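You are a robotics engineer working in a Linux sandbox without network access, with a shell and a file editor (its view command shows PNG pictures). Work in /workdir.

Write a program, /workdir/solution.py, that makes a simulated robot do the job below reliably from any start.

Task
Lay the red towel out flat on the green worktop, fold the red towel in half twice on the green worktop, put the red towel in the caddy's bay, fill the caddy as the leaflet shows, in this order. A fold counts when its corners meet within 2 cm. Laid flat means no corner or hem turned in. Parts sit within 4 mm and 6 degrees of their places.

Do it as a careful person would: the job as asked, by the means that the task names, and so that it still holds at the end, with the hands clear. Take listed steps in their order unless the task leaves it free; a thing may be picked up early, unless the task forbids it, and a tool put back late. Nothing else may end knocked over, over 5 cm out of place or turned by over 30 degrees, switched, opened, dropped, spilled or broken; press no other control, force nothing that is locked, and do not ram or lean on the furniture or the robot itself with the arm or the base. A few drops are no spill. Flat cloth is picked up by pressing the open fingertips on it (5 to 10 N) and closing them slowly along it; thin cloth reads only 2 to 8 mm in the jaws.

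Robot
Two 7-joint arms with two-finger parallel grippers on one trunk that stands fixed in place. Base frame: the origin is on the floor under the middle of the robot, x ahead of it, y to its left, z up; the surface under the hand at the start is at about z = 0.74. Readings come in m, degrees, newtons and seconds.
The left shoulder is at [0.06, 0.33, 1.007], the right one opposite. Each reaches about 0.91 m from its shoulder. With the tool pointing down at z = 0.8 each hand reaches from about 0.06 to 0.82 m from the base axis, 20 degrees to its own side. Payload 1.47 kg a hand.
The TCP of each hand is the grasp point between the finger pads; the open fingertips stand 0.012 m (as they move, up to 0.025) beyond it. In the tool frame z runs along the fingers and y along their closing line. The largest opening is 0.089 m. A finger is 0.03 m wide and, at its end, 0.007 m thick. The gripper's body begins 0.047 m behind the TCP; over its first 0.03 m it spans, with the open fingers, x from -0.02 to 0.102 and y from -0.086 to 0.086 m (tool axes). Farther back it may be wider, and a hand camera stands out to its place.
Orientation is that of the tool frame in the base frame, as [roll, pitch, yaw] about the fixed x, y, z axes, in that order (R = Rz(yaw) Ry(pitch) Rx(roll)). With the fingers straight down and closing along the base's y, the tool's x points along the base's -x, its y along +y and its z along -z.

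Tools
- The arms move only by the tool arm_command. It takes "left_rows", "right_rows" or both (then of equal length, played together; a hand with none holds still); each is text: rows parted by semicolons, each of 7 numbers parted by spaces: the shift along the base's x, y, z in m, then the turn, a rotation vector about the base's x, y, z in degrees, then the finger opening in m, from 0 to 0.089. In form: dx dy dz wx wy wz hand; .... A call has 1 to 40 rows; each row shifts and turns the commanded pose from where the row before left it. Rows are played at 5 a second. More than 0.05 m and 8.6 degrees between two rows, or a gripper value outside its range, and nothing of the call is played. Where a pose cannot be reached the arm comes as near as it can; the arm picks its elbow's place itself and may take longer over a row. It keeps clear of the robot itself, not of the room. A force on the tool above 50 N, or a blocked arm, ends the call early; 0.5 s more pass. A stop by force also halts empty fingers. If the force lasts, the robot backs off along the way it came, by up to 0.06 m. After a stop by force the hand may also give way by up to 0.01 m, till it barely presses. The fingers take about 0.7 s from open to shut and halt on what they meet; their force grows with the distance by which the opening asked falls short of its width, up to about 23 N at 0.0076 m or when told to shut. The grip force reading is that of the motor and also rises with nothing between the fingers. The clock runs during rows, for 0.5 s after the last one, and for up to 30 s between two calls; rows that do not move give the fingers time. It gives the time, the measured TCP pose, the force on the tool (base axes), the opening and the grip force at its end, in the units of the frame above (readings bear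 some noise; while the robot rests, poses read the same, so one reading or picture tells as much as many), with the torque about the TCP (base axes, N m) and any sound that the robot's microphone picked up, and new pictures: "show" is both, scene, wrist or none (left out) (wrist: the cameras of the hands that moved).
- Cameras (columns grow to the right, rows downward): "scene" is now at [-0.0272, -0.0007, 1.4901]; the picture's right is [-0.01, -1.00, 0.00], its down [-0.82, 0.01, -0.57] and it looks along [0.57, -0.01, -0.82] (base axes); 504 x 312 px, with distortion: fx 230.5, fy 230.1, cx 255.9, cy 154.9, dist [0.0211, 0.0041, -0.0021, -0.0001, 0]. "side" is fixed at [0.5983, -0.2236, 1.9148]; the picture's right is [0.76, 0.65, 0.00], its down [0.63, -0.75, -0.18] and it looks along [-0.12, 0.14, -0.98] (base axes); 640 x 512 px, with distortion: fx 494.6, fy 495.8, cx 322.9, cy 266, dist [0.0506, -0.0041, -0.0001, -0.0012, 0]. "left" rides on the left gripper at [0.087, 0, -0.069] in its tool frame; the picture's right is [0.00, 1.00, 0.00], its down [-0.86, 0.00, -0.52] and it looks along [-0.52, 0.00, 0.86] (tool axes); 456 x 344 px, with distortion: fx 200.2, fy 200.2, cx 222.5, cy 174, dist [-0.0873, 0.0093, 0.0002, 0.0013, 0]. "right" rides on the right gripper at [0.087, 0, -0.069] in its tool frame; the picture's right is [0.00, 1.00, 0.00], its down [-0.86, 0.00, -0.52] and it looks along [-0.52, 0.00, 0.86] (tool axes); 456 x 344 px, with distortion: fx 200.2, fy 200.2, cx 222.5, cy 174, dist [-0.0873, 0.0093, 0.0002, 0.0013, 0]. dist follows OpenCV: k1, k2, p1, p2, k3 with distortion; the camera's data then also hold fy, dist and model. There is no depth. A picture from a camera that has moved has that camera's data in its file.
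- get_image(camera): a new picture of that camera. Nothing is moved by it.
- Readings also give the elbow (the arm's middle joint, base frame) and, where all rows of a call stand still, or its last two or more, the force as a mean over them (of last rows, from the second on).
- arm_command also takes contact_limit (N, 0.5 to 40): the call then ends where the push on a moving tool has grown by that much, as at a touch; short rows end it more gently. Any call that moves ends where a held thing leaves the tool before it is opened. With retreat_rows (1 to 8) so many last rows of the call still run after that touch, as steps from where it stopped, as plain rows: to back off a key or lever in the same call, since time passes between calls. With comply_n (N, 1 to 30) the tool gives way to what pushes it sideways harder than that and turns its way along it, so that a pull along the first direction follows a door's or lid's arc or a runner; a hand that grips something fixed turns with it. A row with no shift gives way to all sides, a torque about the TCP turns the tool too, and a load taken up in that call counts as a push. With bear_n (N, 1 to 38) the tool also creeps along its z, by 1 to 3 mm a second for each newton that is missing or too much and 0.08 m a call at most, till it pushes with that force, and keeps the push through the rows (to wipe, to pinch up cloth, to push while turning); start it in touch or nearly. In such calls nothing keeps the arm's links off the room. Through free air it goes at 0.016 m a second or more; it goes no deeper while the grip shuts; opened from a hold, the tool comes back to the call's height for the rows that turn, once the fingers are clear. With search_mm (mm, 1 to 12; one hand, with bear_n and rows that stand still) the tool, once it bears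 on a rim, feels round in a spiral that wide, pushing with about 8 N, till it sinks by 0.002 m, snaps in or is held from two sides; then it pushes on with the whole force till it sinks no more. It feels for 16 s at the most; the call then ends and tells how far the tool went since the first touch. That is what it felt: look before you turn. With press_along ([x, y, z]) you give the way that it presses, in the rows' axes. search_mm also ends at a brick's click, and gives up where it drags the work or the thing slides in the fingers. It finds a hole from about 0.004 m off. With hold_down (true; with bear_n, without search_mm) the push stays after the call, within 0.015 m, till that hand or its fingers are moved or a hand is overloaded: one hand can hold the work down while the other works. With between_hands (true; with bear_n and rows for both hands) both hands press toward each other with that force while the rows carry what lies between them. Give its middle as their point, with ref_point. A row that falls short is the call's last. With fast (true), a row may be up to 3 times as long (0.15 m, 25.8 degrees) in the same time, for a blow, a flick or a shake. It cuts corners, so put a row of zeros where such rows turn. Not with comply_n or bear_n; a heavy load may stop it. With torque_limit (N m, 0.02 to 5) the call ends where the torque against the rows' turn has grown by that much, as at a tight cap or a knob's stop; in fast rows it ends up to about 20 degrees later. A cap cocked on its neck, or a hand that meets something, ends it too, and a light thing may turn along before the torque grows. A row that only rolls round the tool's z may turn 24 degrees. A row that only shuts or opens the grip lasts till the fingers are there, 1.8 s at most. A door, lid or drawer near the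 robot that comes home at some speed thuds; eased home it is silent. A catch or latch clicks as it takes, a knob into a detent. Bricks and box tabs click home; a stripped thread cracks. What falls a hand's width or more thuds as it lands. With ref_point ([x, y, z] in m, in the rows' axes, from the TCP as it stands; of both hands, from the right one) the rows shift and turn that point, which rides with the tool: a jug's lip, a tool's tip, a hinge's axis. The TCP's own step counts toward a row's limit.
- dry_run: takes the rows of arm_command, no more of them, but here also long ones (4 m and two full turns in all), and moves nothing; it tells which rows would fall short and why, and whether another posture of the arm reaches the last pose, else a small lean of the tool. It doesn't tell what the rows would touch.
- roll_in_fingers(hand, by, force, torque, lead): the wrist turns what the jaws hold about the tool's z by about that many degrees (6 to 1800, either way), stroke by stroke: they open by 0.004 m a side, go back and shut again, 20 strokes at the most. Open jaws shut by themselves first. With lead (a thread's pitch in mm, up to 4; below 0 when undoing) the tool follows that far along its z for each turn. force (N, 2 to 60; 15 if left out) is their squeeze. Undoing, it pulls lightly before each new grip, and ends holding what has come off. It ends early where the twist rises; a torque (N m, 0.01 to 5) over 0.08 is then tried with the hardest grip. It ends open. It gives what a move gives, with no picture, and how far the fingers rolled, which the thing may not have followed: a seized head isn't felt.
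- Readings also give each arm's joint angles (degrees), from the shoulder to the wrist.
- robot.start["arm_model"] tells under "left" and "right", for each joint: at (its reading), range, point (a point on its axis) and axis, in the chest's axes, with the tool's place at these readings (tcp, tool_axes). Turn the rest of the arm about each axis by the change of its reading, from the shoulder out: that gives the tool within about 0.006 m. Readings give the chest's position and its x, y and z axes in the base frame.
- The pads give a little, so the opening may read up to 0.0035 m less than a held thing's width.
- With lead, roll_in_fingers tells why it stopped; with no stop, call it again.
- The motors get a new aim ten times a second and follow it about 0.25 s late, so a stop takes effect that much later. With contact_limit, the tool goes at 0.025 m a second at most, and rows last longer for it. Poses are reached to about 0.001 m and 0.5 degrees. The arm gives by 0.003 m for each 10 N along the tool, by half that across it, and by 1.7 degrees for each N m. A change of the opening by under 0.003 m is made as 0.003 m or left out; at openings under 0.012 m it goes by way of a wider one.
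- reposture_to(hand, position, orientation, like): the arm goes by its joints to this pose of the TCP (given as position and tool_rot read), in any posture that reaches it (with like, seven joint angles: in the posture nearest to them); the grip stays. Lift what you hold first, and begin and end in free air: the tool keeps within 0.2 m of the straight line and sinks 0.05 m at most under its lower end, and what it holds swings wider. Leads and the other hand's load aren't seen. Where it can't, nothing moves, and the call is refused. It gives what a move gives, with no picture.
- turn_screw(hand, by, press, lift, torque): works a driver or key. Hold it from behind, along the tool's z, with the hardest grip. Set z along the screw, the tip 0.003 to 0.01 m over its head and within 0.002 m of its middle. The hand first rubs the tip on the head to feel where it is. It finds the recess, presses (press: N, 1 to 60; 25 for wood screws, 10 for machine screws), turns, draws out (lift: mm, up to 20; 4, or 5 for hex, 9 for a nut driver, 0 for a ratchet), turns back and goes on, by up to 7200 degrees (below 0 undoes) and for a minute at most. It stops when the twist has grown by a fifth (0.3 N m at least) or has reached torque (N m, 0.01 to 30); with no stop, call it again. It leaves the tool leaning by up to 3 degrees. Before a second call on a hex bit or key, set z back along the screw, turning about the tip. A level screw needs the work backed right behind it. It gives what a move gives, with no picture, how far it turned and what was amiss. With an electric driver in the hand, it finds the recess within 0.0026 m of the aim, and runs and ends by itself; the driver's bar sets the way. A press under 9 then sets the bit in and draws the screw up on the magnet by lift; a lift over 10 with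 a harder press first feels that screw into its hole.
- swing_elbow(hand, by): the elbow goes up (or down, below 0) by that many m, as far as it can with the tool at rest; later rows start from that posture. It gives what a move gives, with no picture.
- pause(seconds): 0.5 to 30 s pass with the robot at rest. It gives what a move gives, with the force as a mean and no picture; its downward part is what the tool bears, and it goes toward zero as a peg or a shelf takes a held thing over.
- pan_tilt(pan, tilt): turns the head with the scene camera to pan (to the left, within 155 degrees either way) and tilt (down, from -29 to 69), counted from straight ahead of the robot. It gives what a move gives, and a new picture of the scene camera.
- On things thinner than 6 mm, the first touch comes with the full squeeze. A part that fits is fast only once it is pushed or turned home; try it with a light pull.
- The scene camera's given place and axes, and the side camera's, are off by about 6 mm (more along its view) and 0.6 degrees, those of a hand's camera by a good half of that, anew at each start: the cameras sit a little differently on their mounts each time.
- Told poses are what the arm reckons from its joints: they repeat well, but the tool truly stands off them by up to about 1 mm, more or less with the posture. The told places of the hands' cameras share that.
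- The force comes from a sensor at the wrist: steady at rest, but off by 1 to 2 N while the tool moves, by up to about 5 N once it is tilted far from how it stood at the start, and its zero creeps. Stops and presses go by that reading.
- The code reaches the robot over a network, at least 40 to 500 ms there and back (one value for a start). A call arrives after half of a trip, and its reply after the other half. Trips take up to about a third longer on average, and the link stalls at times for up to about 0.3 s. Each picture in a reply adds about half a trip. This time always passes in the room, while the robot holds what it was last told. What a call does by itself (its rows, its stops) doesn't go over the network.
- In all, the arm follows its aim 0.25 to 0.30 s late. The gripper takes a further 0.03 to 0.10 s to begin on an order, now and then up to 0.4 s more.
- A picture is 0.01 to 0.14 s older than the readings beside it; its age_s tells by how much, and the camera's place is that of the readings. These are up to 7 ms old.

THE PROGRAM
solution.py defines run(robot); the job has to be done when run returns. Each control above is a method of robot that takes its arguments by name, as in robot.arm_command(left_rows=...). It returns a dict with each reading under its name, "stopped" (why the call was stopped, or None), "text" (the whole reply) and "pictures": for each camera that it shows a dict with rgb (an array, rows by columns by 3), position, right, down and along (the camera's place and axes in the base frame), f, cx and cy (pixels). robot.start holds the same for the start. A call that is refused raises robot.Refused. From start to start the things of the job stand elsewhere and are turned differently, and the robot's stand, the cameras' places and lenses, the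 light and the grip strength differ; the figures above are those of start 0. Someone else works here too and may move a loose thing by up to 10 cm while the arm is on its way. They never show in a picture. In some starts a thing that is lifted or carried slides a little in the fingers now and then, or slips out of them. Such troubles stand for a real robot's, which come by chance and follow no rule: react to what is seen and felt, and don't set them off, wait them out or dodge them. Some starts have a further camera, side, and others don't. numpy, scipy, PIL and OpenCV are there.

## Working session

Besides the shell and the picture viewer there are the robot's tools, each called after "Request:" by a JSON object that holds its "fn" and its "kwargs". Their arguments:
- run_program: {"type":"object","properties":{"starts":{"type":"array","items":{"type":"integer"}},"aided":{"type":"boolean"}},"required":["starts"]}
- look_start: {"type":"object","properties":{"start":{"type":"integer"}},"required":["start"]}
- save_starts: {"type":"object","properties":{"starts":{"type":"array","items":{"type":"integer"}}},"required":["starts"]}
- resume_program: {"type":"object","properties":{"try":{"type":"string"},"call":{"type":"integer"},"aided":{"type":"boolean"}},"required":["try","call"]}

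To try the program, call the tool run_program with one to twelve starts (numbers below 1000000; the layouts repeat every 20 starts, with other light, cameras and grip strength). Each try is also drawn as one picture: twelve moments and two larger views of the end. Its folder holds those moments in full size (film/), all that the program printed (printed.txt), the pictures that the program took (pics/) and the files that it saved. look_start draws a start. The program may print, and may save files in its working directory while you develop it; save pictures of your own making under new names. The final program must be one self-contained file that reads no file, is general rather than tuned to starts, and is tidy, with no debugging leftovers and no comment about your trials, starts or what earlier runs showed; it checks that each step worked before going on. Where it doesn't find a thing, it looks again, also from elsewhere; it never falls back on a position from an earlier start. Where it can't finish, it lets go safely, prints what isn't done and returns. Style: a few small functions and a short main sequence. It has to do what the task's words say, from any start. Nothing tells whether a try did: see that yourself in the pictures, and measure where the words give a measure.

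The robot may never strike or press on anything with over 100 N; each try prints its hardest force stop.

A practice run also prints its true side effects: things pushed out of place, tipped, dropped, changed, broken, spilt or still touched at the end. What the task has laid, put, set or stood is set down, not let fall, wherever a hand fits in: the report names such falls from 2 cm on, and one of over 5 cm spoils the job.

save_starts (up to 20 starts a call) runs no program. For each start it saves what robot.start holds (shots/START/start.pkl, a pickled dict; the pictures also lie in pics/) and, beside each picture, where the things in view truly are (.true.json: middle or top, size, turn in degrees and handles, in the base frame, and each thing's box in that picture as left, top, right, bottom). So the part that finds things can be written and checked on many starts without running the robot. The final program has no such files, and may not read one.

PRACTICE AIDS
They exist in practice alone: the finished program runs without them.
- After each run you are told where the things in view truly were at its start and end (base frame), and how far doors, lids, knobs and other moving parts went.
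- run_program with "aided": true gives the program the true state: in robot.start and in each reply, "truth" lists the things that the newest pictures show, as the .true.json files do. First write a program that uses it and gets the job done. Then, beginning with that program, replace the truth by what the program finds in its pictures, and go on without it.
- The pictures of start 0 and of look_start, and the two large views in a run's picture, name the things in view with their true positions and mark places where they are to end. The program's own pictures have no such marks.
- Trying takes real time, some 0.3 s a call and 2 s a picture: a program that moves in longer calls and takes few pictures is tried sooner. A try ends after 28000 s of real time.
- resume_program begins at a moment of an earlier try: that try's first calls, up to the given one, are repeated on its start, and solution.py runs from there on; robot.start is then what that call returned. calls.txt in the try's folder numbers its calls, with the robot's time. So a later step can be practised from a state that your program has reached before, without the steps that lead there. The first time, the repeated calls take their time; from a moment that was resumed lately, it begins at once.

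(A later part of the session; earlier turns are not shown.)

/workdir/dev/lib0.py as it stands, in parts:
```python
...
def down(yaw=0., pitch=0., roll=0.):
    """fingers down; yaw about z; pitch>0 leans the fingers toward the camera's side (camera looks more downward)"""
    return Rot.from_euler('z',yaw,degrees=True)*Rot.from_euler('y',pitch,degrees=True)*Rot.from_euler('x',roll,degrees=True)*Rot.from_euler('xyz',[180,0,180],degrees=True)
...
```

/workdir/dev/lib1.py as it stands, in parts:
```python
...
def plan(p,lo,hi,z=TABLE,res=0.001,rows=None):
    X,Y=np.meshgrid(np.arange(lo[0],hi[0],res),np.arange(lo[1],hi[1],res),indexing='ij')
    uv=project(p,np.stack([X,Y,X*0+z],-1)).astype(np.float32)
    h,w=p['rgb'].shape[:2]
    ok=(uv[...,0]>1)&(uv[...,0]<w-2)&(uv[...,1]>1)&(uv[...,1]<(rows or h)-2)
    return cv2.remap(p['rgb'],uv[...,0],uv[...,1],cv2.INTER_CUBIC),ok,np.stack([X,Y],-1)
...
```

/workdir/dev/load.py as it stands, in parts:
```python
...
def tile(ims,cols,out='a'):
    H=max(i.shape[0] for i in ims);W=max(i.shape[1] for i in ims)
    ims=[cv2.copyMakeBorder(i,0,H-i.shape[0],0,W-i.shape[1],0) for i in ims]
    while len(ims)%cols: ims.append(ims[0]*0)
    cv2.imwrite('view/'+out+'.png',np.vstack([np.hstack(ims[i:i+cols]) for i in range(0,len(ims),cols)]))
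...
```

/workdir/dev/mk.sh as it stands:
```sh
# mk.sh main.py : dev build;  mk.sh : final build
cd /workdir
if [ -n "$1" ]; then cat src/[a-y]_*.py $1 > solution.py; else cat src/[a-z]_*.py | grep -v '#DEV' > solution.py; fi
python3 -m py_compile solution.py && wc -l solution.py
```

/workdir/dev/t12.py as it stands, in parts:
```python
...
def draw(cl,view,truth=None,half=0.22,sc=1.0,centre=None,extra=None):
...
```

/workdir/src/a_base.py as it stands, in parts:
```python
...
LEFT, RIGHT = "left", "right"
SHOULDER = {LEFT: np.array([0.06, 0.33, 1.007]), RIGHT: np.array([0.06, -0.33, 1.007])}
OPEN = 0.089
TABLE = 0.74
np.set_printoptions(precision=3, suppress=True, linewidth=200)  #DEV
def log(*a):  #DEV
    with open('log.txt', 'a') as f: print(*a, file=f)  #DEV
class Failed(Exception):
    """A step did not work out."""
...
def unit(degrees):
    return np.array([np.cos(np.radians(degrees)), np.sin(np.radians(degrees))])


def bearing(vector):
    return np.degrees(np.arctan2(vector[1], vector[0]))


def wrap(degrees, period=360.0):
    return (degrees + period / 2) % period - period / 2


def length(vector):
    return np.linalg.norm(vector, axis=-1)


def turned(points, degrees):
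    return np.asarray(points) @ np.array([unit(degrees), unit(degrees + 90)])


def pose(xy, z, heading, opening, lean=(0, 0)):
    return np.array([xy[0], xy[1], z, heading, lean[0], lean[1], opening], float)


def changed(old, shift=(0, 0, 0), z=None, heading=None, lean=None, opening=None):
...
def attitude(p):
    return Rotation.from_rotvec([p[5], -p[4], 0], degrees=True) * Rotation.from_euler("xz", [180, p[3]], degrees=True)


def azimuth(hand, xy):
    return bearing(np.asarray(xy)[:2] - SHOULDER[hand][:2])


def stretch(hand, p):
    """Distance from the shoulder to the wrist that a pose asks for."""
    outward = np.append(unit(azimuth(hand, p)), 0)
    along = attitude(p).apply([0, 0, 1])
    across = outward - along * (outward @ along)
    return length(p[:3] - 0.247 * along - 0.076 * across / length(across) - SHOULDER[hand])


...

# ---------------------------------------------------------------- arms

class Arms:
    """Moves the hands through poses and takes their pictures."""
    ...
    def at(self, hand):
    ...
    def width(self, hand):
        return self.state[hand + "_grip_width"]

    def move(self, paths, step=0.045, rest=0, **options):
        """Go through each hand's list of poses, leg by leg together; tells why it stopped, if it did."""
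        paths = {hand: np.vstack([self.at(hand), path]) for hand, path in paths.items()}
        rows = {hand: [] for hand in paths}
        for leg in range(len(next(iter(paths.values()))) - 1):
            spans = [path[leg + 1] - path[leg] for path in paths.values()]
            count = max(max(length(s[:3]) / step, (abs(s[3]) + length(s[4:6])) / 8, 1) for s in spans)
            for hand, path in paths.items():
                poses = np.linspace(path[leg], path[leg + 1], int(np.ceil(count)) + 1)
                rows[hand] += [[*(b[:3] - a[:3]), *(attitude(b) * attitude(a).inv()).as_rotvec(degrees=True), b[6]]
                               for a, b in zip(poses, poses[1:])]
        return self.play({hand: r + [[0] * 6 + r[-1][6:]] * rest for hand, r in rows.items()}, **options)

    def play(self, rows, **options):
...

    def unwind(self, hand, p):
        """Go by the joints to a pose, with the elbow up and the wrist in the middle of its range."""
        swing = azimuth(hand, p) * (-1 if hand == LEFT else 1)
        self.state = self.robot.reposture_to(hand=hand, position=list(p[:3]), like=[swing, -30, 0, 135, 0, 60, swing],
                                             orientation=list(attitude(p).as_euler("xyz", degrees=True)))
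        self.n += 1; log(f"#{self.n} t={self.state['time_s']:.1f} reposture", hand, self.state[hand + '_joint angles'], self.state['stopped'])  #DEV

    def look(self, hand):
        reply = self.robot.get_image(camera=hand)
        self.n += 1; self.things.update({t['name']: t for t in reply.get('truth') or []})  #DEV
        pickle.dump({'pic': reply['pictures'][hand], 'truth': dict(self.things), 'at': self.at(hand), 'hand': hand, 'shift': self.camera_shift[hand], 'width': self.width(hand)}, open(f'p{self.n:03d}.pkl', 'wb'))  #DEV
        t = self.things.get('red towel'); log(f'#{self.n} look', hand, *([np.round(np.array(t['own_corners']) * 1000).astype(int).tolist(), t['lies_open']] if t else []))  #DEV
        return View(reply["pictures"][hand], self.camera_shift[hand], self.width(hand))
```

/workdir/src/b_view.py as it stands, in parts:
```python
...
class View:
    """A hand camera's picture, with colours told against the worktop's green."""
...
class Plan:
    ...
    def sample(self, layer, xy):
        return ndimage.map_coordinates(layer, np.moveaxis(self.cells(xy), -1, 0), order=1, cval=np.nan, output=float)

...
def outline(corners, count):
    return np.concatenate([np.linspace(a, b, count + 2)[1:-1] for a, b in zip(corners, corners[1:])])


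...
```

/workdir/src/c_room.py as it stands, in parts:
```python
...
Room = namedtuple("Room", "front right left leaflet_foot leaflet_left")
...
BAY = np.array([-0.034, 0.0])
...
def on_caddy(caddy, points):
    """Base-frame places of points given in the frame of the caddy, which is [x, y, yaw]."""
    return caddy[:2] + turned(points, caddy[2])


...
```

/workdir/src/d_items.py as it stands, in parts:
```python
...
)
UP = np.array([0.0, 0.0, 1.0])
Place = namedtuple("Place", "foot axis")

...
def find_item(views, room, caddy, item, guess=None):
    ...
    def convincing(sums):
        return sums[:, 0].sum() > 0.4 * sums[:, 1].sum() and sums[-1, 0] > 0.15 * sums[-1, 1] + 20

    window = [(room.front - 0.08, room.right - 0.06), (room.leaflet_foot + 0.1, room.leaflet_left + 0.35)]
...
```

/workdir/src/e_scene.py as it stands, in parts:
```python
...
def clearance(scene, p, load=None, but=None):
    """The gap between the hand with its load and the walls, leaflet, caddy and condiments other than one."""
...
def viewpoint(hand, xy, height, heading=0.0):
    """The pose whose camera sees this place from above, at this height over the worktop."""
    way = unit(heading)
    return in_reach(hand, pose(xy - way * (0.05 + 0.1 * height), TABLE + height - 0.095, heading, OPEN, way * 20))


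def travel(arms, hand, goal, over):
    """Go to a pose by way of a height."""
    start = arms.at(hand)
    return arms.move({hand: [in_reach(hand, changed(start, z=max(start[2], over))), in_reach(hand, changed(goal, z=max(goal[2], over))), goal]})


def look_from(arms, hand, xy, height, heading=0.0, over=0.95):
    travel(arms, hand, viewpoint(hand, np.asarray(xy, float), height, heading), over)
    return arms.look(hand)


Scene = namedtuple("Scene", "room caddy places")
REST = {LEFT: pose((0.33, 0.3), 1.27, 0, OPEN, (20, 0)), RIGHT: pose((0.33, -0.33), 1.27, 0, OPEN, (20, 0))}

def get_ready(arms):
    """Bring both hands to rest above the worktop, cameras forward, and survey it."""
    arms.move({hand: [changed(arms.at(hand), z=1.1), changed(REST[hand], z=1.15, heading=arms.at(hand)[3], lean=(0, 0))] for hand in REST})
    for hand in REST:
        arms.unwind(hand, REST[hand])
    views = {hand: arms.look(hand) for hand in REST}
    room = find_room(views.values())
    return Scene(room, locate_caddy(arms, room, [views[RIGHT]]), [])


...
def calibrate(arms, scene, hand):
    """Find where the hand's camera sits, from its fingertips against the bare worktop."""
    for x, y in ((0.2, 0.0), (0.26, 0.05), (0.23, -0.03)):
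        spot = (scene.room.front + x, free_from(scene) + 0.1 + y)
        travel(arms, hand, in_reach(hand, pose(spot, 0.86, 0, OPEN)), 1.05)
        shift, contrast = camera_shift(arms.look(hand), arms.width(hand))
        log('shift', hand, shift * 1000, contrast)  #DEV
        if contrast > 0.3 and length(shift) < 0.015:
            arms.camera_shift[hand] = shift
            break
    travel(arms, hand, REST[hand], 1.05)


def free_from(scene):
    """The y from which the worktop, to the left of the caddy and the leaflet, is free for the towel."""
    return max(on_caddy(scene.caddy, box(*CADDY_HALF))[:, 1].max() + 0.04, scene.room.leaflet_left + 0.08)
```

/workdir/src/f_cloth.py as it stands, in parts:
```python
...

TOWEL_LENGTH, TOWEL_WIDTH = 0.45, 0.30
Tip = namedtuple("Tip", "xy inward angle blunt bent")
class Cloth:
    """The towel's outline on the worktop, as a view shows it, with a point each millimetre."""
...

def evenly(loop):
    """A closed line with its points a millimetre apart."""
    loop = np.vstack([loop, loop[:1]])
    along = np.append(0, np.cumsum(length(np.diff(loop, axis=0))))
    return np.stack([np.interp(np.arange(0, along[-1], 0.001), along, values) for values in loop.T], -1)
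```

```bash
cd /workdir && python3 - <<'E'
import re
p='src/a_base.py'; t=open(p).read()
old=t[t.index('def stretch(hand, p):'):t.index('# ---------------------------------------------------------------- arms')]
new='''def wrist(hand, p):
    """Where a pose puts the wrist: how far out from the shoulder's vertical, and how far from the shoulder."""
    outward = np.append(unit(azimuth(hand, p)), 0)
    along = attitude(p).apply(UP)
    across = outward - along * (outward @ along)
    place = p[:3] - 0.247 * along - 0.076 * across / length(across) - SHOULDER[hand]
    return place @ outward, length(place)


def in_reach(hand, p):
    """The pose, leant as far as needed to keep the wrist within reach and off the shoulder's vertical."""
    for extra in sorted(range(-30, 61), key=abs):
        leant = changed(p, lean=p[4:6] + extra * unit(azimuth(hand, p)))
        out, far = wrist(hand, leant)
        if out > 0.12 and far < 0.635:
            break
    return leant


def turnable(hand, xy, heading):
    """The heading nearest to the wanted one that the wrist's last joint allows at this place."""
    return azimuth(hand, xy) + np.clip(wrap(heading - azimuth(hand, xy)), -165, 165)


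'''
t=t.replace(old,new)
t=t.replace('TABLE = 0.74\n','TABLE = 0.74\nUP = np.array([0.0, 0.0, 1.0])\n')
t=t.replace('''        paths = {hand: np.vstack([self.at(hand), path]) for hand, path in paths.items()}
''','''        for hand in paths:
            self.mind_elbow(hand)
        paths = {hand: np.vstack([self.at(hand), path]) for hand, path in paths.items()}
''')
t=t.replace('''    def unwind(self, hand, p):''','''    def mind_elbow(self, hand):
        """Raise an elbow that has swung out toward the side wall."""
        elbow = self.state[hand + "_elbow"] - SHOULDER[hand]
        aside = elbow[:2] @ unit(azimuth(hand, self.at(hand)) + 90)
        if abs(aside) > 0.08 and elbow[1] * np.sign(SHOULDER[hand][1]) > 0.08:
            self.state = self.robot.swing_elbow(hand=hand, by=0.3)
            self.n += 1; log(f"#{self.n} t={self.state['time_s']:.1f} swing", hand, elbow, self.state[hand + '_elbow'] - SHOULDER[hand], self.state['stopped'])  #DEV

    def unwind(self, hand, p):''')
open(p,'w').write(t)

p='src/d_items.py'; t=open(p).read()
t=t.replace('UP = np.array([0.0, 0.0, 1.0])\n','')
t=t.replace('''        return sums[:, 0].sum() > 0.4 * sums[:, 1].sum() and sums[-1, 0] > 0.15 * sums[-1, 1] + 20
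''','''        if guess is not None:
            return (sums[:, 0] > 0.4 * sums[:, 1] + 200).any()
        return sums[:, 0].sum() > 0.4 * sums[:, 1].sum() and sums[-1, 0] > 0.15 * sums[-1, 1] + 20
''')
open(p,'w').write(t)

p='src/e_scene.py'; t=open(p).read()
old=t[t.index('    way = unit(heading)\n    return in_reach'):t.index('def travel(')]
new='''    way = unit(heading)
    for lean in (20, 12, 4, -4, -12):
        back = 0.087 - 0.0015 * lean + height * np.tan(np.radians(lean - 15))
        p = pose(xy - way * back, TABLE + height - 0.095, heading, OPEN, way * lean)
        if wrist(hand, p)[0] > 0.15:
            break
    return in_reach(hand, p)


'''
t=t.replace(old,new)
t=t.replace('''def get_ready(arms):''','''def park(arms, hand):
    travel(arms, hand, in_reach(hand, pose((0.38, 1.1 * SHOULDER[hand][1]), 1.12, 0, OPEN)), 0.95)


def get_ready(arms):''')
t=t.replace('    travel(arms, hand, REST[hand], 1.05)\n','    park(arms, hand)\n')
t=t.replace('''    return arms.move({hand: [in_reach(hand, changed(start, z=max(start[2], over))), in_reach(hand, changed(goal, z=max(goal[2], over))), goal]})
''','''    high = [in_reach(hand, changed(p, z=max(p[2], over))) for p in (start, goal)]
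    return arms.move({hand: high + [goal]})
''')
open(p,'w').write(t)

p='src/f_cloth.py'; t=open(p).read()
t=t.replace('''

def evenly(loop):''','''
    def frame(self, heading):
        """The bearing, near this one, of a side of the rectangle round the outline, and the outline along and across it."""
        heading += wrap(cv2.minAreaRect(np.float32(self.edge * 1000))[2] - heading, 90)
        return heading, turned(self.edge - self.middle, -heading)

    def thread(self, heading):
        """A map of the distance along the weave in about this direction, read from the stripes that cross it."""
        plain = (self.plan.xy - self.middle) @ unit(heading)
        inner = ndimage.binary_erosion(self.mask, iterations=3) & self.plan.seen
        wave = np.where(inner, self.plan.red - self.plan.red[inner].mean(), 0) * np.exp(-2j * np.pi * plain / STRIPE_PITCH)
        wave = ndimage.gaussian_filter(wave, 22)
        return plain + np.angle(wave / wave[inner].mean()) * STRIPE_PITCH / (2 * np.pi)

    def sides(self, heading):
        """For the outline's two sides that face against and along a heading: their points and their places on the weave."""
        heading, local = self.frame(heading)
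        low, high = local.min(0), local.max(0)
        between = (local[:, 1] > low[1] + 0.035) & (local[:, 1] < high[1] - 0.035)
        sides = [self.edge[between & (way * local[:, 0] > 0)] for way in (-1, 1)]
        thread = self.thread(heading)
        return sides, [self.plan.sample(thread, side) for side in sides], thread

    def halving_line(self, heading, insets, bias):
        """The ends, so far inside the outline, of the thread in about this direction that halves the cloth."""
        _, ends, thread = self.sides(heading + 90)
        half = np.mean([np.median(end) for end in ends]) + bias
        heading = self.frame(heading)[0]
        inside = [side + way * inset * unit(heading) for side, way, inset in zip(self.sides(heading)[0], (1, -1), insets)]
        return np.array([side[np.argsort(abs(self.plan.sample(thread, side) - half))[:15]].mean(0) for side in inside])


def evenly(loop):''')
t=t.replace('TOWEL_LENGTH, TOWEL_WIDTH = 0.45, 0.30','TOWEL_LENGTH, TOWEL_WIDTH, STRIPE_PITCH = 0.45, 0.30, 0.05')
open(p,'w').write(t)
E
cat > src/g_towel.py <<'E'


# ---------------------------------------------------------------- pinching cloth

TOUCH = TABLE + 0.029
CORNER_OPENING = 0.05
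SIDE = {LEFT: 1, RIGHT: -1}


def work_corner(scene):
    """The near right corner of the place where the towel is to lie flat."""
    return np.array([max(scene.room.front + 0.035, 0.33), free_from(scene) + 0.02])


def slide_fingers(arms, shifts, openings, force):
    """Go through openings with the fingertips pressed on the cloth, while each hand drifts by its shift."""
    shares = np.diff([openings[0]] + openings) / (openings[-1] - openings[0])
    sway = {hand: 0.0006 * unit(arms.at(hand)[3]) for hand in shifts}
    arms.play({hand: [[*(shift * share + sway[hand] * (-1) ** n), 0, 0, 0, 0, opening]
                      for n, (opening, share) in enumerate(zip(openings, shares))] for hand, shift in shifts.items()}, bear_n=force)


def pinch(arms, grips, shifts, force=7):
    """Set the open fingertips on the cloth and close them along it."""
    arms.move({hand: [changed(grip, (0, 0, 0.025)), grip] for hand, grip in grips.items()})
    wide = next(iter(grips.values()))[6]
    slide_fingers(arms, shifts, [wide, *np.arange(wide, 0.0125, -0.007), 0, 0], force)


def smooth_out(arms, shifts, wide):
    """Open the fingers on the cloth so that they wipe the pinched ridge flat, and lift them off."""
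    slide_fingers(arms, shifts, [0, 0, 0.013, *np.linspace(0.02, wide, int(wide / 0.009) + 1)], 3.5)
    arms.move({hand: [changed(arms.at(hand), (0, 0, 0.06))] for hand in shifts}, step=0.03)


def has_cloth(arms, hand):
    return arms.opening[hand] == 0 and arms.width(hand) > 0.0012


def holding(hand, xy, z, heading):
    """The pose whose shut fingertips are over this place."""
    p = in_reach(hand, pose(xy, z, heading, 0))
    return changed(p, -0.02 * attitude(p).apply(UP)[:2])


def carry(arms, paths, step=0.035, rest=0):
    if arms.move(paths, step, rest) or not all(has_cloth(arms, hand) for hand in paths):
        raise Failed("the towel slipped")


def look_at_towel(arms, scene, hand, spot, height):
    """The towel's outline, from over this spot or else from higher up over the whole free worktop."""
    for xy, up in ((spot, height), (work_corner(scene) + [0.15, 0.25], 0.55), (work_corner(scene) + [0.15, -0.1], 0.55)):
        try:
            return Cloth(look_from(arms, hand, xy, up), scene)
        except Failed as failure:
            missing = failure
    raise missing


# ---------------------------------------------------------------- laying the towel flat

def corner_grip(hand, tip):
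    xy = tip.xy + unit(tip.inward) * (0.012 + CORNER_OPENING / 2)
    return pose(xy, TOUCH, turnable(hand, xy, tip.inward + 90 * SIDE[hand]), CORNER_OPENING)


def can_pinch(scene, hand, grip):
    return wrist(hand, grip)[1] < 0.645 and clearance(scene, grip) > 0.005 and grip[0] > scene.room.front + 0.02


def inward_of(arms, hand):
    """From the corner that a hand holds into the cloth, half as far as the fingers were open."""
    return unit(arms.at(hand)[3] - 90 * SIDE[hand]) * CORNER_OPENING / 2


def take_corner(arms, scene, hand, cloth, cost):
    """Pinch the tip of the outline that costs least, with the inner finger staying put."""
    for _ in range(3):
        rim = [Tip(xy, bearing(cloth.middle - xy), 180, 0.02, 0.01) for xy in cloth.edge[cloth.visible][::30]]
        tips = [tip for tip in sorted(cloth.tips(), key=cost) + sorted(rim, key=cost) if can_pinch(scene, hand, corner_grip(hand, tip))]
        if not tips:
            raise Failed("the towel lies out of reach")
        grip = corner_grip(hand, tips[0])
        log('corner', hand, tips[0])  #DEV
        travel(arms, hand, changed(grip, z=0.84), 0.87)
        pinch(arms, {hand: grip}, {hand: inward_of(arms, hand)})
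        if arms.width(hand) > 0.002:
            return
        put_down_corners(arms, [hand])
        cloth = look_at_towel(arms, scene, hand, grip[:2], 0.33)
    raise Failed("no corner of the towel could be pinched")


def put_down_corners(arms, hands):
    smooth_out(arms, {hand: -1.1 * inward_of(arms, hand) for hand in hands}, 1.1 * CORNER_OPENING)


def nearest_to(xy):
    return lambda tip: length(tip.xy - xy)


def draw_out(arms, scene):
    """Let the towel hang from the left hand, then draw it along the worktop, so that its farthest corner trails."""
    x, y = work_corner(scene) + [0.12, 0]
    here = arms.at(LEFT)
    carry(arms, {LEFT: [holding(LEFT, here[:2], 0.87, here[3]), holding(LEFT, (x + 0.05, y + 0.25), 1.25, here[3] / 2)]}, 0.045)
    carry(arms, {LEFT: [holding(LEFT, (x, y), 1.26, 0)]}, 0.045, 2)
    carry(arms, {LEFT: [holding(LEFT, (x, y + ahead), z, 0) for ahead, z in ((0.14, 1.17), (0.43, 0.93), (0.52, 0.79))]})
    return look_at_towel(arms, scene, RIGHT, (x, y + 0.1), 0.33)


def take_diagonal(arms, scene):
    """Get two opposite corners into the hands."""
    heap = look_at_towel(arms, scene, LEFT, work_corner(scene) + [0.15, 0.33], 0.42)
    take_corner(arms, scene, LEFT, heap,
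                lambda tip: abs(tip.angle - 93) / 50 + 100 * tip.bent + 30 * tip.blunt - 6 * length(tip.xy - heap.middle))
    for tries_left in (2, 1, 0):
        cloth = draw_out(arms, scene)
        held = arms.at(LEFT)[:2]
        trailing = cloth.edge[length(cloth.edge - held).argmax()]
        log('span', length(trailing - held))  #DEV
        if length(trailing - held) > 0.44 or not tries_left:
            return take_corner(arms, scene, RIGHT, cloth, nearest_to(trailing))
        park(arms, RIGHT)
        put_down_corners(arms, [LEFT])
        take_corner(arms, scene, LEFT, cloth, nearest_to(trailing))


def lay(arms, scene, span, slant, way):
    """Lift the towel by the corners in both hands, then draw it out on the worktop, away from the robot (way 1) or toward it (-1).

    The slant is the angle by which the cloth leaves each hand off the line between them.
    """
    corner = work_corner(scene)
    legs = ((0, 1.06), (0.06, 1.0), (0.33, 0.79), (0.34, TOUCH + 0.006))
    start = corner[0] + (0 if way > 0 else 0.385)
    paths = {hand: [holding(hand, (start + way * ahead, corner[1] + TOWEL_LENGTH / 2 + side * span / 2), z, -way * side * slant)
                    for ahead, z in legs] for hand, side in SIDE.items()}
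    lifted = {hand: holding(hand, arms.at(hand)[:2], 0.85, arms.at(hand)[3]) for hand in paths}
    carry(arms, {hand: [lifted[hand], path[0]] for hand, path in paths.items()}, 0.04, 3)
    carry(arms, {hand: path[1:] for hand, path in paths.items()}, 0.03)


def take_long_edge(arms, scene):
    """From the diagonal, get the two corners of a long edge into the hands."""
    lay(arms, scene, min(0.41, length(arms.at(LEFT)[:2] - arms.at(RIGHT)[:2]) - 0.005), 0, 1)
    expected = arms.at(RIGHT)[:2] + [-0.23, 0.11]
    put_down_corners(arms, [RIGHT])
    take_corner(arms, scene, RIGHT, look_at_towel(arms, scene, RIGHT, expected + [0.05, 0], 0.33), nearest_to(expected))


def take_trailing_corners(arms, scene, way):
    """Put down the held edge and take the opposite one, which trailed when the towel was laid this way."""
    expected = {hand: arms.at(hand)[:2] + [-way * 0.255, side * 0.045] for hand, side in SIDE.items()}
    put_down_corners(arms, SIDE)
    for hand in SIDE:
        cloth = look_at_towel(arms, scene, hand, expected[hand] + [way * 0.06, -SIDE[hand] * 0.04], 0.33)
        take_corner(arms, scene, hand, cloth, nearest_to(expected[hand]))


def lies_flat(cloth):
    """Whether the whole weave shows between each two opposite sides and all four corners are sharp."""
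    missing = []
    for heading, size in ((90, TOWEL_LENGTH), (0, TOWEL_WIDTH)):
        low, high = cloth.sides(heading)[1]
        missing.append(size - (np.percentile(high, 15) - np.percentile(low, 85)) if len(low) and len(high) else size)
    corners = [tip for tip in cloth.tips() if tip.angle < 115 and tip.blunt < 0.008 and length(tip.xy - cloth.middle) > 0.235]
    log('flat', np.array(missing), cloth.area / 0.135, [(round(t.angle), round(t.blunt * 1000, 1)) for t in cloth.tips()])  #DEV
    return max(missing) < 0.016 and len(corners) == 4


def lay_flat(arms, scene):
    """Spread the towel out; gives its outline."""
    take_diagonal(arms, scene)
    take_long_edge(arms, scene)
    lay(arms, scene, 0.335, 45, 1)
    take_trailing_corners(arms, scene, 1)
    lay(arms, scene, 0.36, 45, -1)
    put_down_corners(arms, SIDE)
    park(arms, RIGHT)
    cloth = look_at_towel(arms, scene, LEFT, work_corner(scene) + [0.15, 0.225], 0.42)
    lies_flat(cloth)  #DEV
    return cloth


# ---------------------------------------------------------------- folding

def on_line(middle, z, heading, span):
    """The poses of both hands on the ends of a line, with their cameras facing away from each other."""
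    ends = {hand: middle + side * unit(heading) * span / 2 for hand, side in SIDE.items()}
    return {LEFT: holding(LEFT, ends[LEFT], z, heading), RIGHT: holding(RIGHT, ends[RIGHT], z, turnable(RIGHT, ends[RIGHT], heading + 180))}


def pinch_line(arms, ends, opening):
    """Pinch a ridge along the line from the right hand's end to the left hand's."""
    grips = on_line(ends.mean(0), TOUCH + 0.002, bearing(ends[1] - ends[0]), length(ends[1] - ends[0]))
    grips = {hand: changed(grip, opening=opening) for hand, grip in grips.items()}
    for hand, grip in grips.items():
        travel(arms, hand, changed(grip, z=0.83), 0.86)
    for aside in (0, 0.005, -0.005):
        pinch(arms, {hand: changed(grip, aside * unit(grip[3] + 90)) for hand, grip in grips.items()}, dict.fromkeys(grips, np.zeros(2)))
        grips = {hand: grip for hand, grip in grips.items() if not 0.002 < arms.width(hand) < (0.0095 if opening > 0.06 else 0.02)}
        if not grips:
            return
        smooth_out(arms, dict.fromkeys(grips, np.zeros(2)), opening)
    raise Failed("the fold line could not be pinched")


def fold(arms, ends, opening, hang_at, heading, half):
    """Lift the towel by the line that halves it, so that the halves hang together, and draw them out on the worktop."""
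    pinch_line(arms, ends, opening)
    span, way = length(ends[1] - ends[0]), unit(heading + 90)
    legs = [on_line(ends.mean(0), 0.83, bearing(ends[1] - ends[0]), span)]
    legs += [on_line(hang_at + way * ahead, TOUCH + up, heading, span)
             for ahead, up in ((0, half + 0.006), (0.015, half - 0.015), (half + 0.02, 0.021), (half + 0.055, 0.003))]
    carry(arms, {hand: [leg[hand] for leg in legs[:2]] for hand in SIDE}, 0.03, 3)
    carry(arms, {hand: [leg[hand] for leg in legs[2:]] for hand in SIDE}, 0.025)
    wide = 0.6 * opening
    arms.move({hand: [changed(legs[-1][hand], way * wide / 2, opening=wide)] for hand in SIDE}, 0.006, 1)
    arms.move({hand: [changed(arms.at(hand), (*way * 0.01, 0.07))] for hand in SIDE})


def fold_twice(arms, scene, flat):
    """Fold the flat towel across its length and then across its width; gives the outline of the stack."""
    corner = work_corner(scene)
    fold(arms, flat.halving_line(0, (0.016, 0.016), 0), 0.05, corner + [0.18, 0], 5, TOWEL_LENGTH / 2)
    park(arms, RIGHT)
    doubled = look_at_towel(arms, scene, LEFT, corner + [0.165, 0.19], 0.38)
    fold(arms, doubled.halving_line(90, (0.022, 0.016), 0), 0.075, corner + [0.26, 0.15], 90, TOWEL_WIDTH / 2)
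    park(arms, LEFT)
    return look_at_towel(arms, scene, RIGHT, corner + [0.12, 0.15], 0.3)


# ---------------------------------------------------------------- stowing

def stow(arms, scene, stack):
    """Take the stack by the end with its corners and draw it into the bay, in over the caddy's rim."""
    heading, local = stack.frame(0)
    corner = stack.middle + turned([np.percentile(local[:, 0], 90), np.percentile(local[:, 1], 8)], heading)
    grip = pose(corner + turned([-0.012 - 0.044, 0.016], heading), TOUCH + 0.005, heading - 90, 0.088)
    travel(arms, RIGHT, changed(grip, z=0.84), 0.86)
    pinch(arms, {RIGHT: grip}, {RIGHT: 0.044 * unit(heading)}, 10)
    way = -45 + wrap(scene.caddy[2] + 90 + 45, 180)
    here = arms.at(RIGHT)

    def over_bay(ahead, z, lean):
        return pose(on_caddy(scene.caddy, BAY) + turned([ahead, 0.04], way), z, way, 0, lean * unit(way))

    lifted = [changed(here, -back * unit(here[3]), z=z, lean=lean * unit(here[3])) for back, z, lean in ((0.01, 0.82, 15), (0.08, 1.0, 50))]
    carry(arms, {RIGHT: lifted + [over_bay(-0.15, 1.02, 50)]}, 0.03, 2)
    carry(arms, {RIGHT: [over_bay(-0.15, 0.96, 50), over_bay(-0.02, 0.85, 35), over_bay(0.06, 0.8, 20), over_bay(0.08, 0.783, 20)]}, 0.02)
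    smooth_out(arms, {RIGHT: -0.044 * unit(way + 90)}, 0.088)
E
cat > dev/x3.py <<'E'

def run(robot):
    arms=Arms(robot)
    try:
        scene=get_ready(arms); log(scene)
        for h in REST: calibrate(arms,scene,h)
        flat=lay_flat(arms,scene)
        stack=fold_twice(arms,scene,flat)
        stow(arms,scene,stack)
        look_from(arms,RIGHT,on_caddy(scene.caddy,BAY),0.33)
    except Failed as e: print(e); arms.look(LEFT)
E
sed -i 's/stretch(hand, /wrist(hand, /' src/h_fill.py; sh dev/mk.sh dev/x3.py
cat > dev/t14.py <<'E'
exec(open('dev/t12.py').read().split("if __name__=='__main__':\n    ims")[0])
log=print
ims=[]
for f in sorted(glob.glob('runs/006_start*/t3.pkl'))+glob.glob('runs/01[24]_start0/[tu].pkl'):
    d=pickle.load(open(f,'rb')); v=View(d['pic'],np.zeros(3),0.089)
    T={t['name']:t for t in d['truth']}; own=T['red towel']['own_corners']
    tx,ty,_=T['green worktop']['top']
    sc=Scene(Room(tx-0.28,ty-0.685,ty+0.685,tx+0.08,-0.2),np.array([tx-0.1,-0.3,270]),[])
    cl=Cloth(v,sc); print(f,T['red towel']['lies_open']); lies_flat(cl)
    def ex(im,c):
        for h in (0,90):
            e=cl.halving_line(h,(0.016,0.016),0); cv2.line(im,c(e[0]),c(e[1]),(0,255,0),1)
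    ims.append(draw(cl,v,own,(0.19,0.26),extra=ex))
tile(ims,3)
E
python3 dev/t14.py
```

```text
1103 solution.py
runs/006_start0/t3.pkl 0.96
flat [0.013 0.016] 0.9423185185185184 [(119, np.float64(2.3)), (90, np.float64(2.7))]
runs/006_start1/t3.pkl 0.33
flat [0.392 0.163] 0.30723703703703703 [(120, np.float64(2.4)), (129, np.float64(1.0)), (105, np.float64(0.4)), (111, np.float64(0.2))]
runs/006_start10/t3.pkl 0.92
flat [0.012 0.017] 0.8732296296296295 [(70, np.float64(6.1)), (105, np.float64(1.2)), (91, np.float64(2.1))]
runs/006_start4/t3.pkl 0.92
flat [0.01  0.022] 0.8711111111111111 [(120, np.float64(1.4)), (91, np.float64(2.5))]
runs/006_start7/t3.pkl 0.56
flat [0.407 0.167] 0.5232592592592592 [(95, np.float64(3.0)), (114, np.float64(1.1)), (120, np.float64(3.6)), (134, np.float64(1.2)), (88, np.float64(3.1))]
runs/014_start0/u.pkl 0.26
flat [0.239 0.159] 0.24436296296296292 [(114, np.float64(0.9)), (86, np.float64(1.7))]
runs/014_start0/t.pkl 0.51
flat [0.234 0.017] 0.5029703703703704 [(96, np.float64(3.7)), (82, np.float64(2.1)), (80, np.float64(4.2))]
runs/012_start0/u.pkl 0.33
flat [0.307 0.162] 0.30049629629629626 [(87, np.float64(2.5)), (126, np.float64(1.0)), (162, np.float64(1.1)), (120, np.float64(0.5)), (119, np.float64(1.7))]
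runs/012_start0/t.pkl 0.53
flat [0.232 0.037] 0.5056592592592591 [(151, np.float64(1.9)), (99, np.float64(3.3)), (82, np.float64(2.2)), (121, np.float64(2.0))]
```

View /workdir/view/a.png

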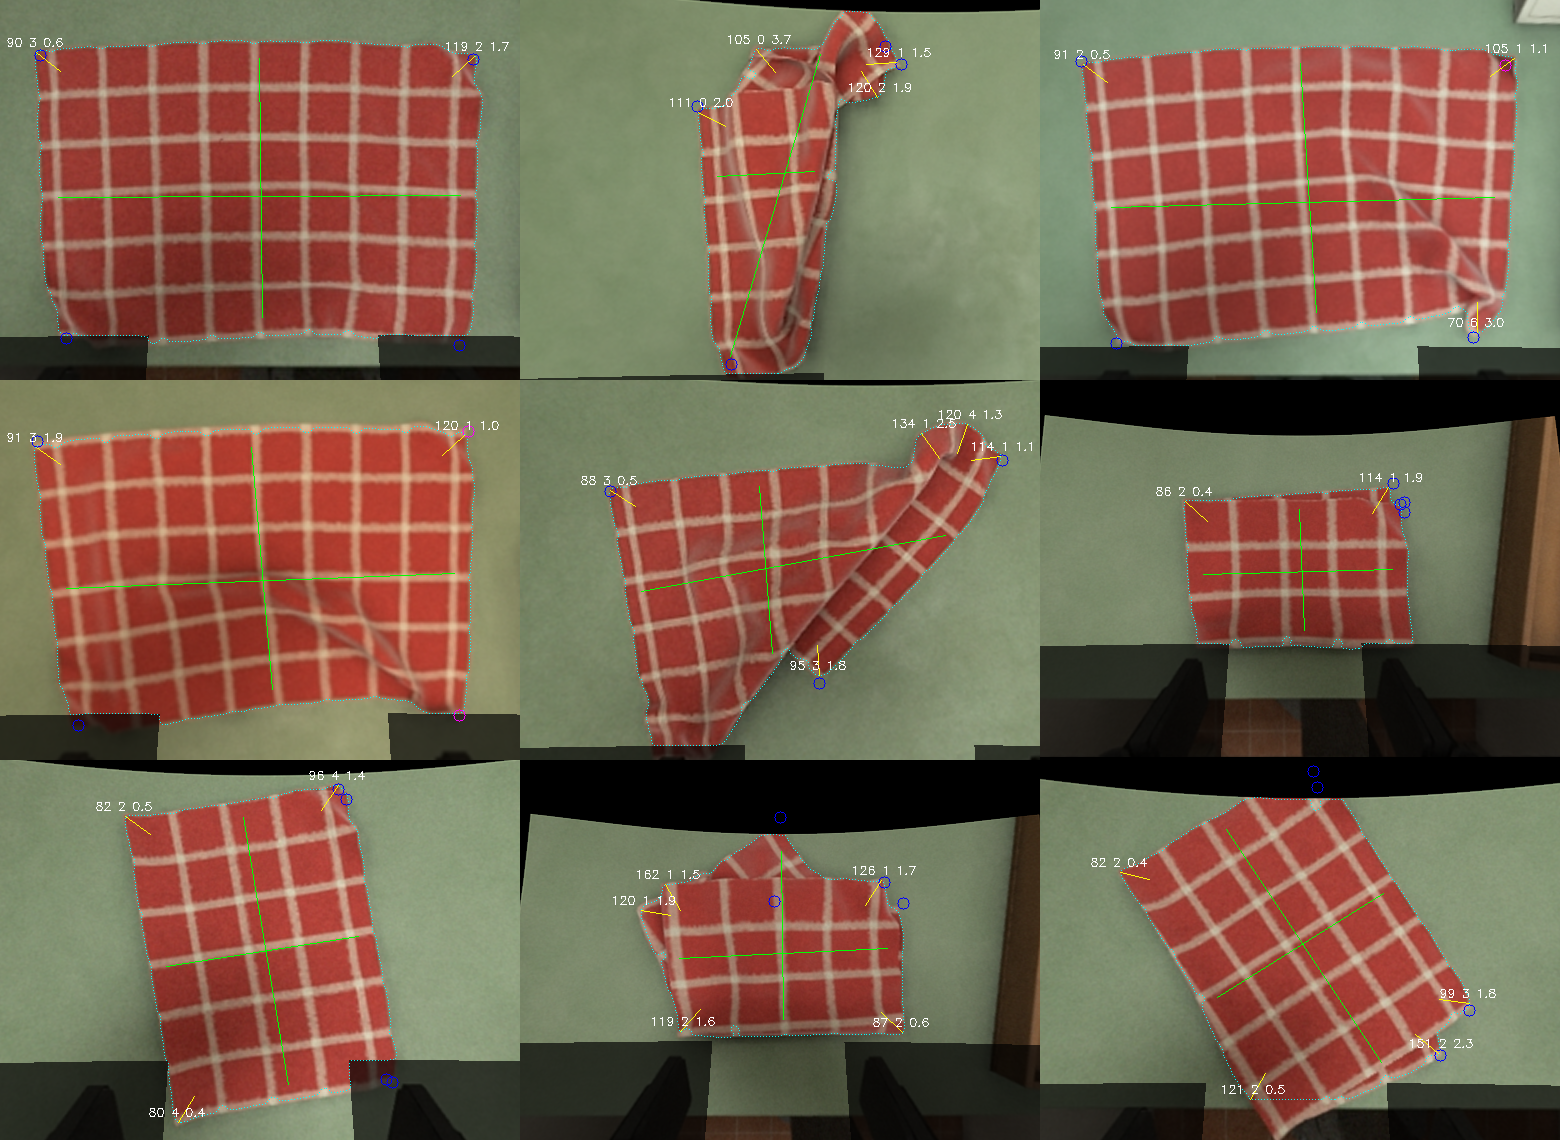

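```bash
cd /workdir && python3 - <<'E'
p='src/e_scene.py'; t=open(p).read()
t=t.replace('''    """Go to a pose by way of a height."""
    start = arms.at(hand)
    high = [in_reach(hand, changed(p, z=max(p[2], over))) for p in (start, goal)]
''','''    """Go to a pose: up, across at no less than a height, and down."""
    start = arms.at(hand)
    high = [in_reach(hand, changed(p, z=max(start[2], goal[2], over))) for p in (start, goal)]
''')
open(p,'w').write(t)
p='src/g_towel.py'; t=open(p).read()
t=t.replace('''def put_down_corners(arms, hands):
''','''def put_down_corners(arms, hands):
    arms.move({hand: [changed(arms.at(hand), z=TOUCH + 0.001)] for hand in hands}, 0.015)
''')
t=t.replace("[0.15, 0.225], 0.42)","[0.15, 0.225], 0.46)")
open(p,'w').write(t)
E
sh dev/mk.sh dev/x3.py
```

```text
1104 solution.py
```

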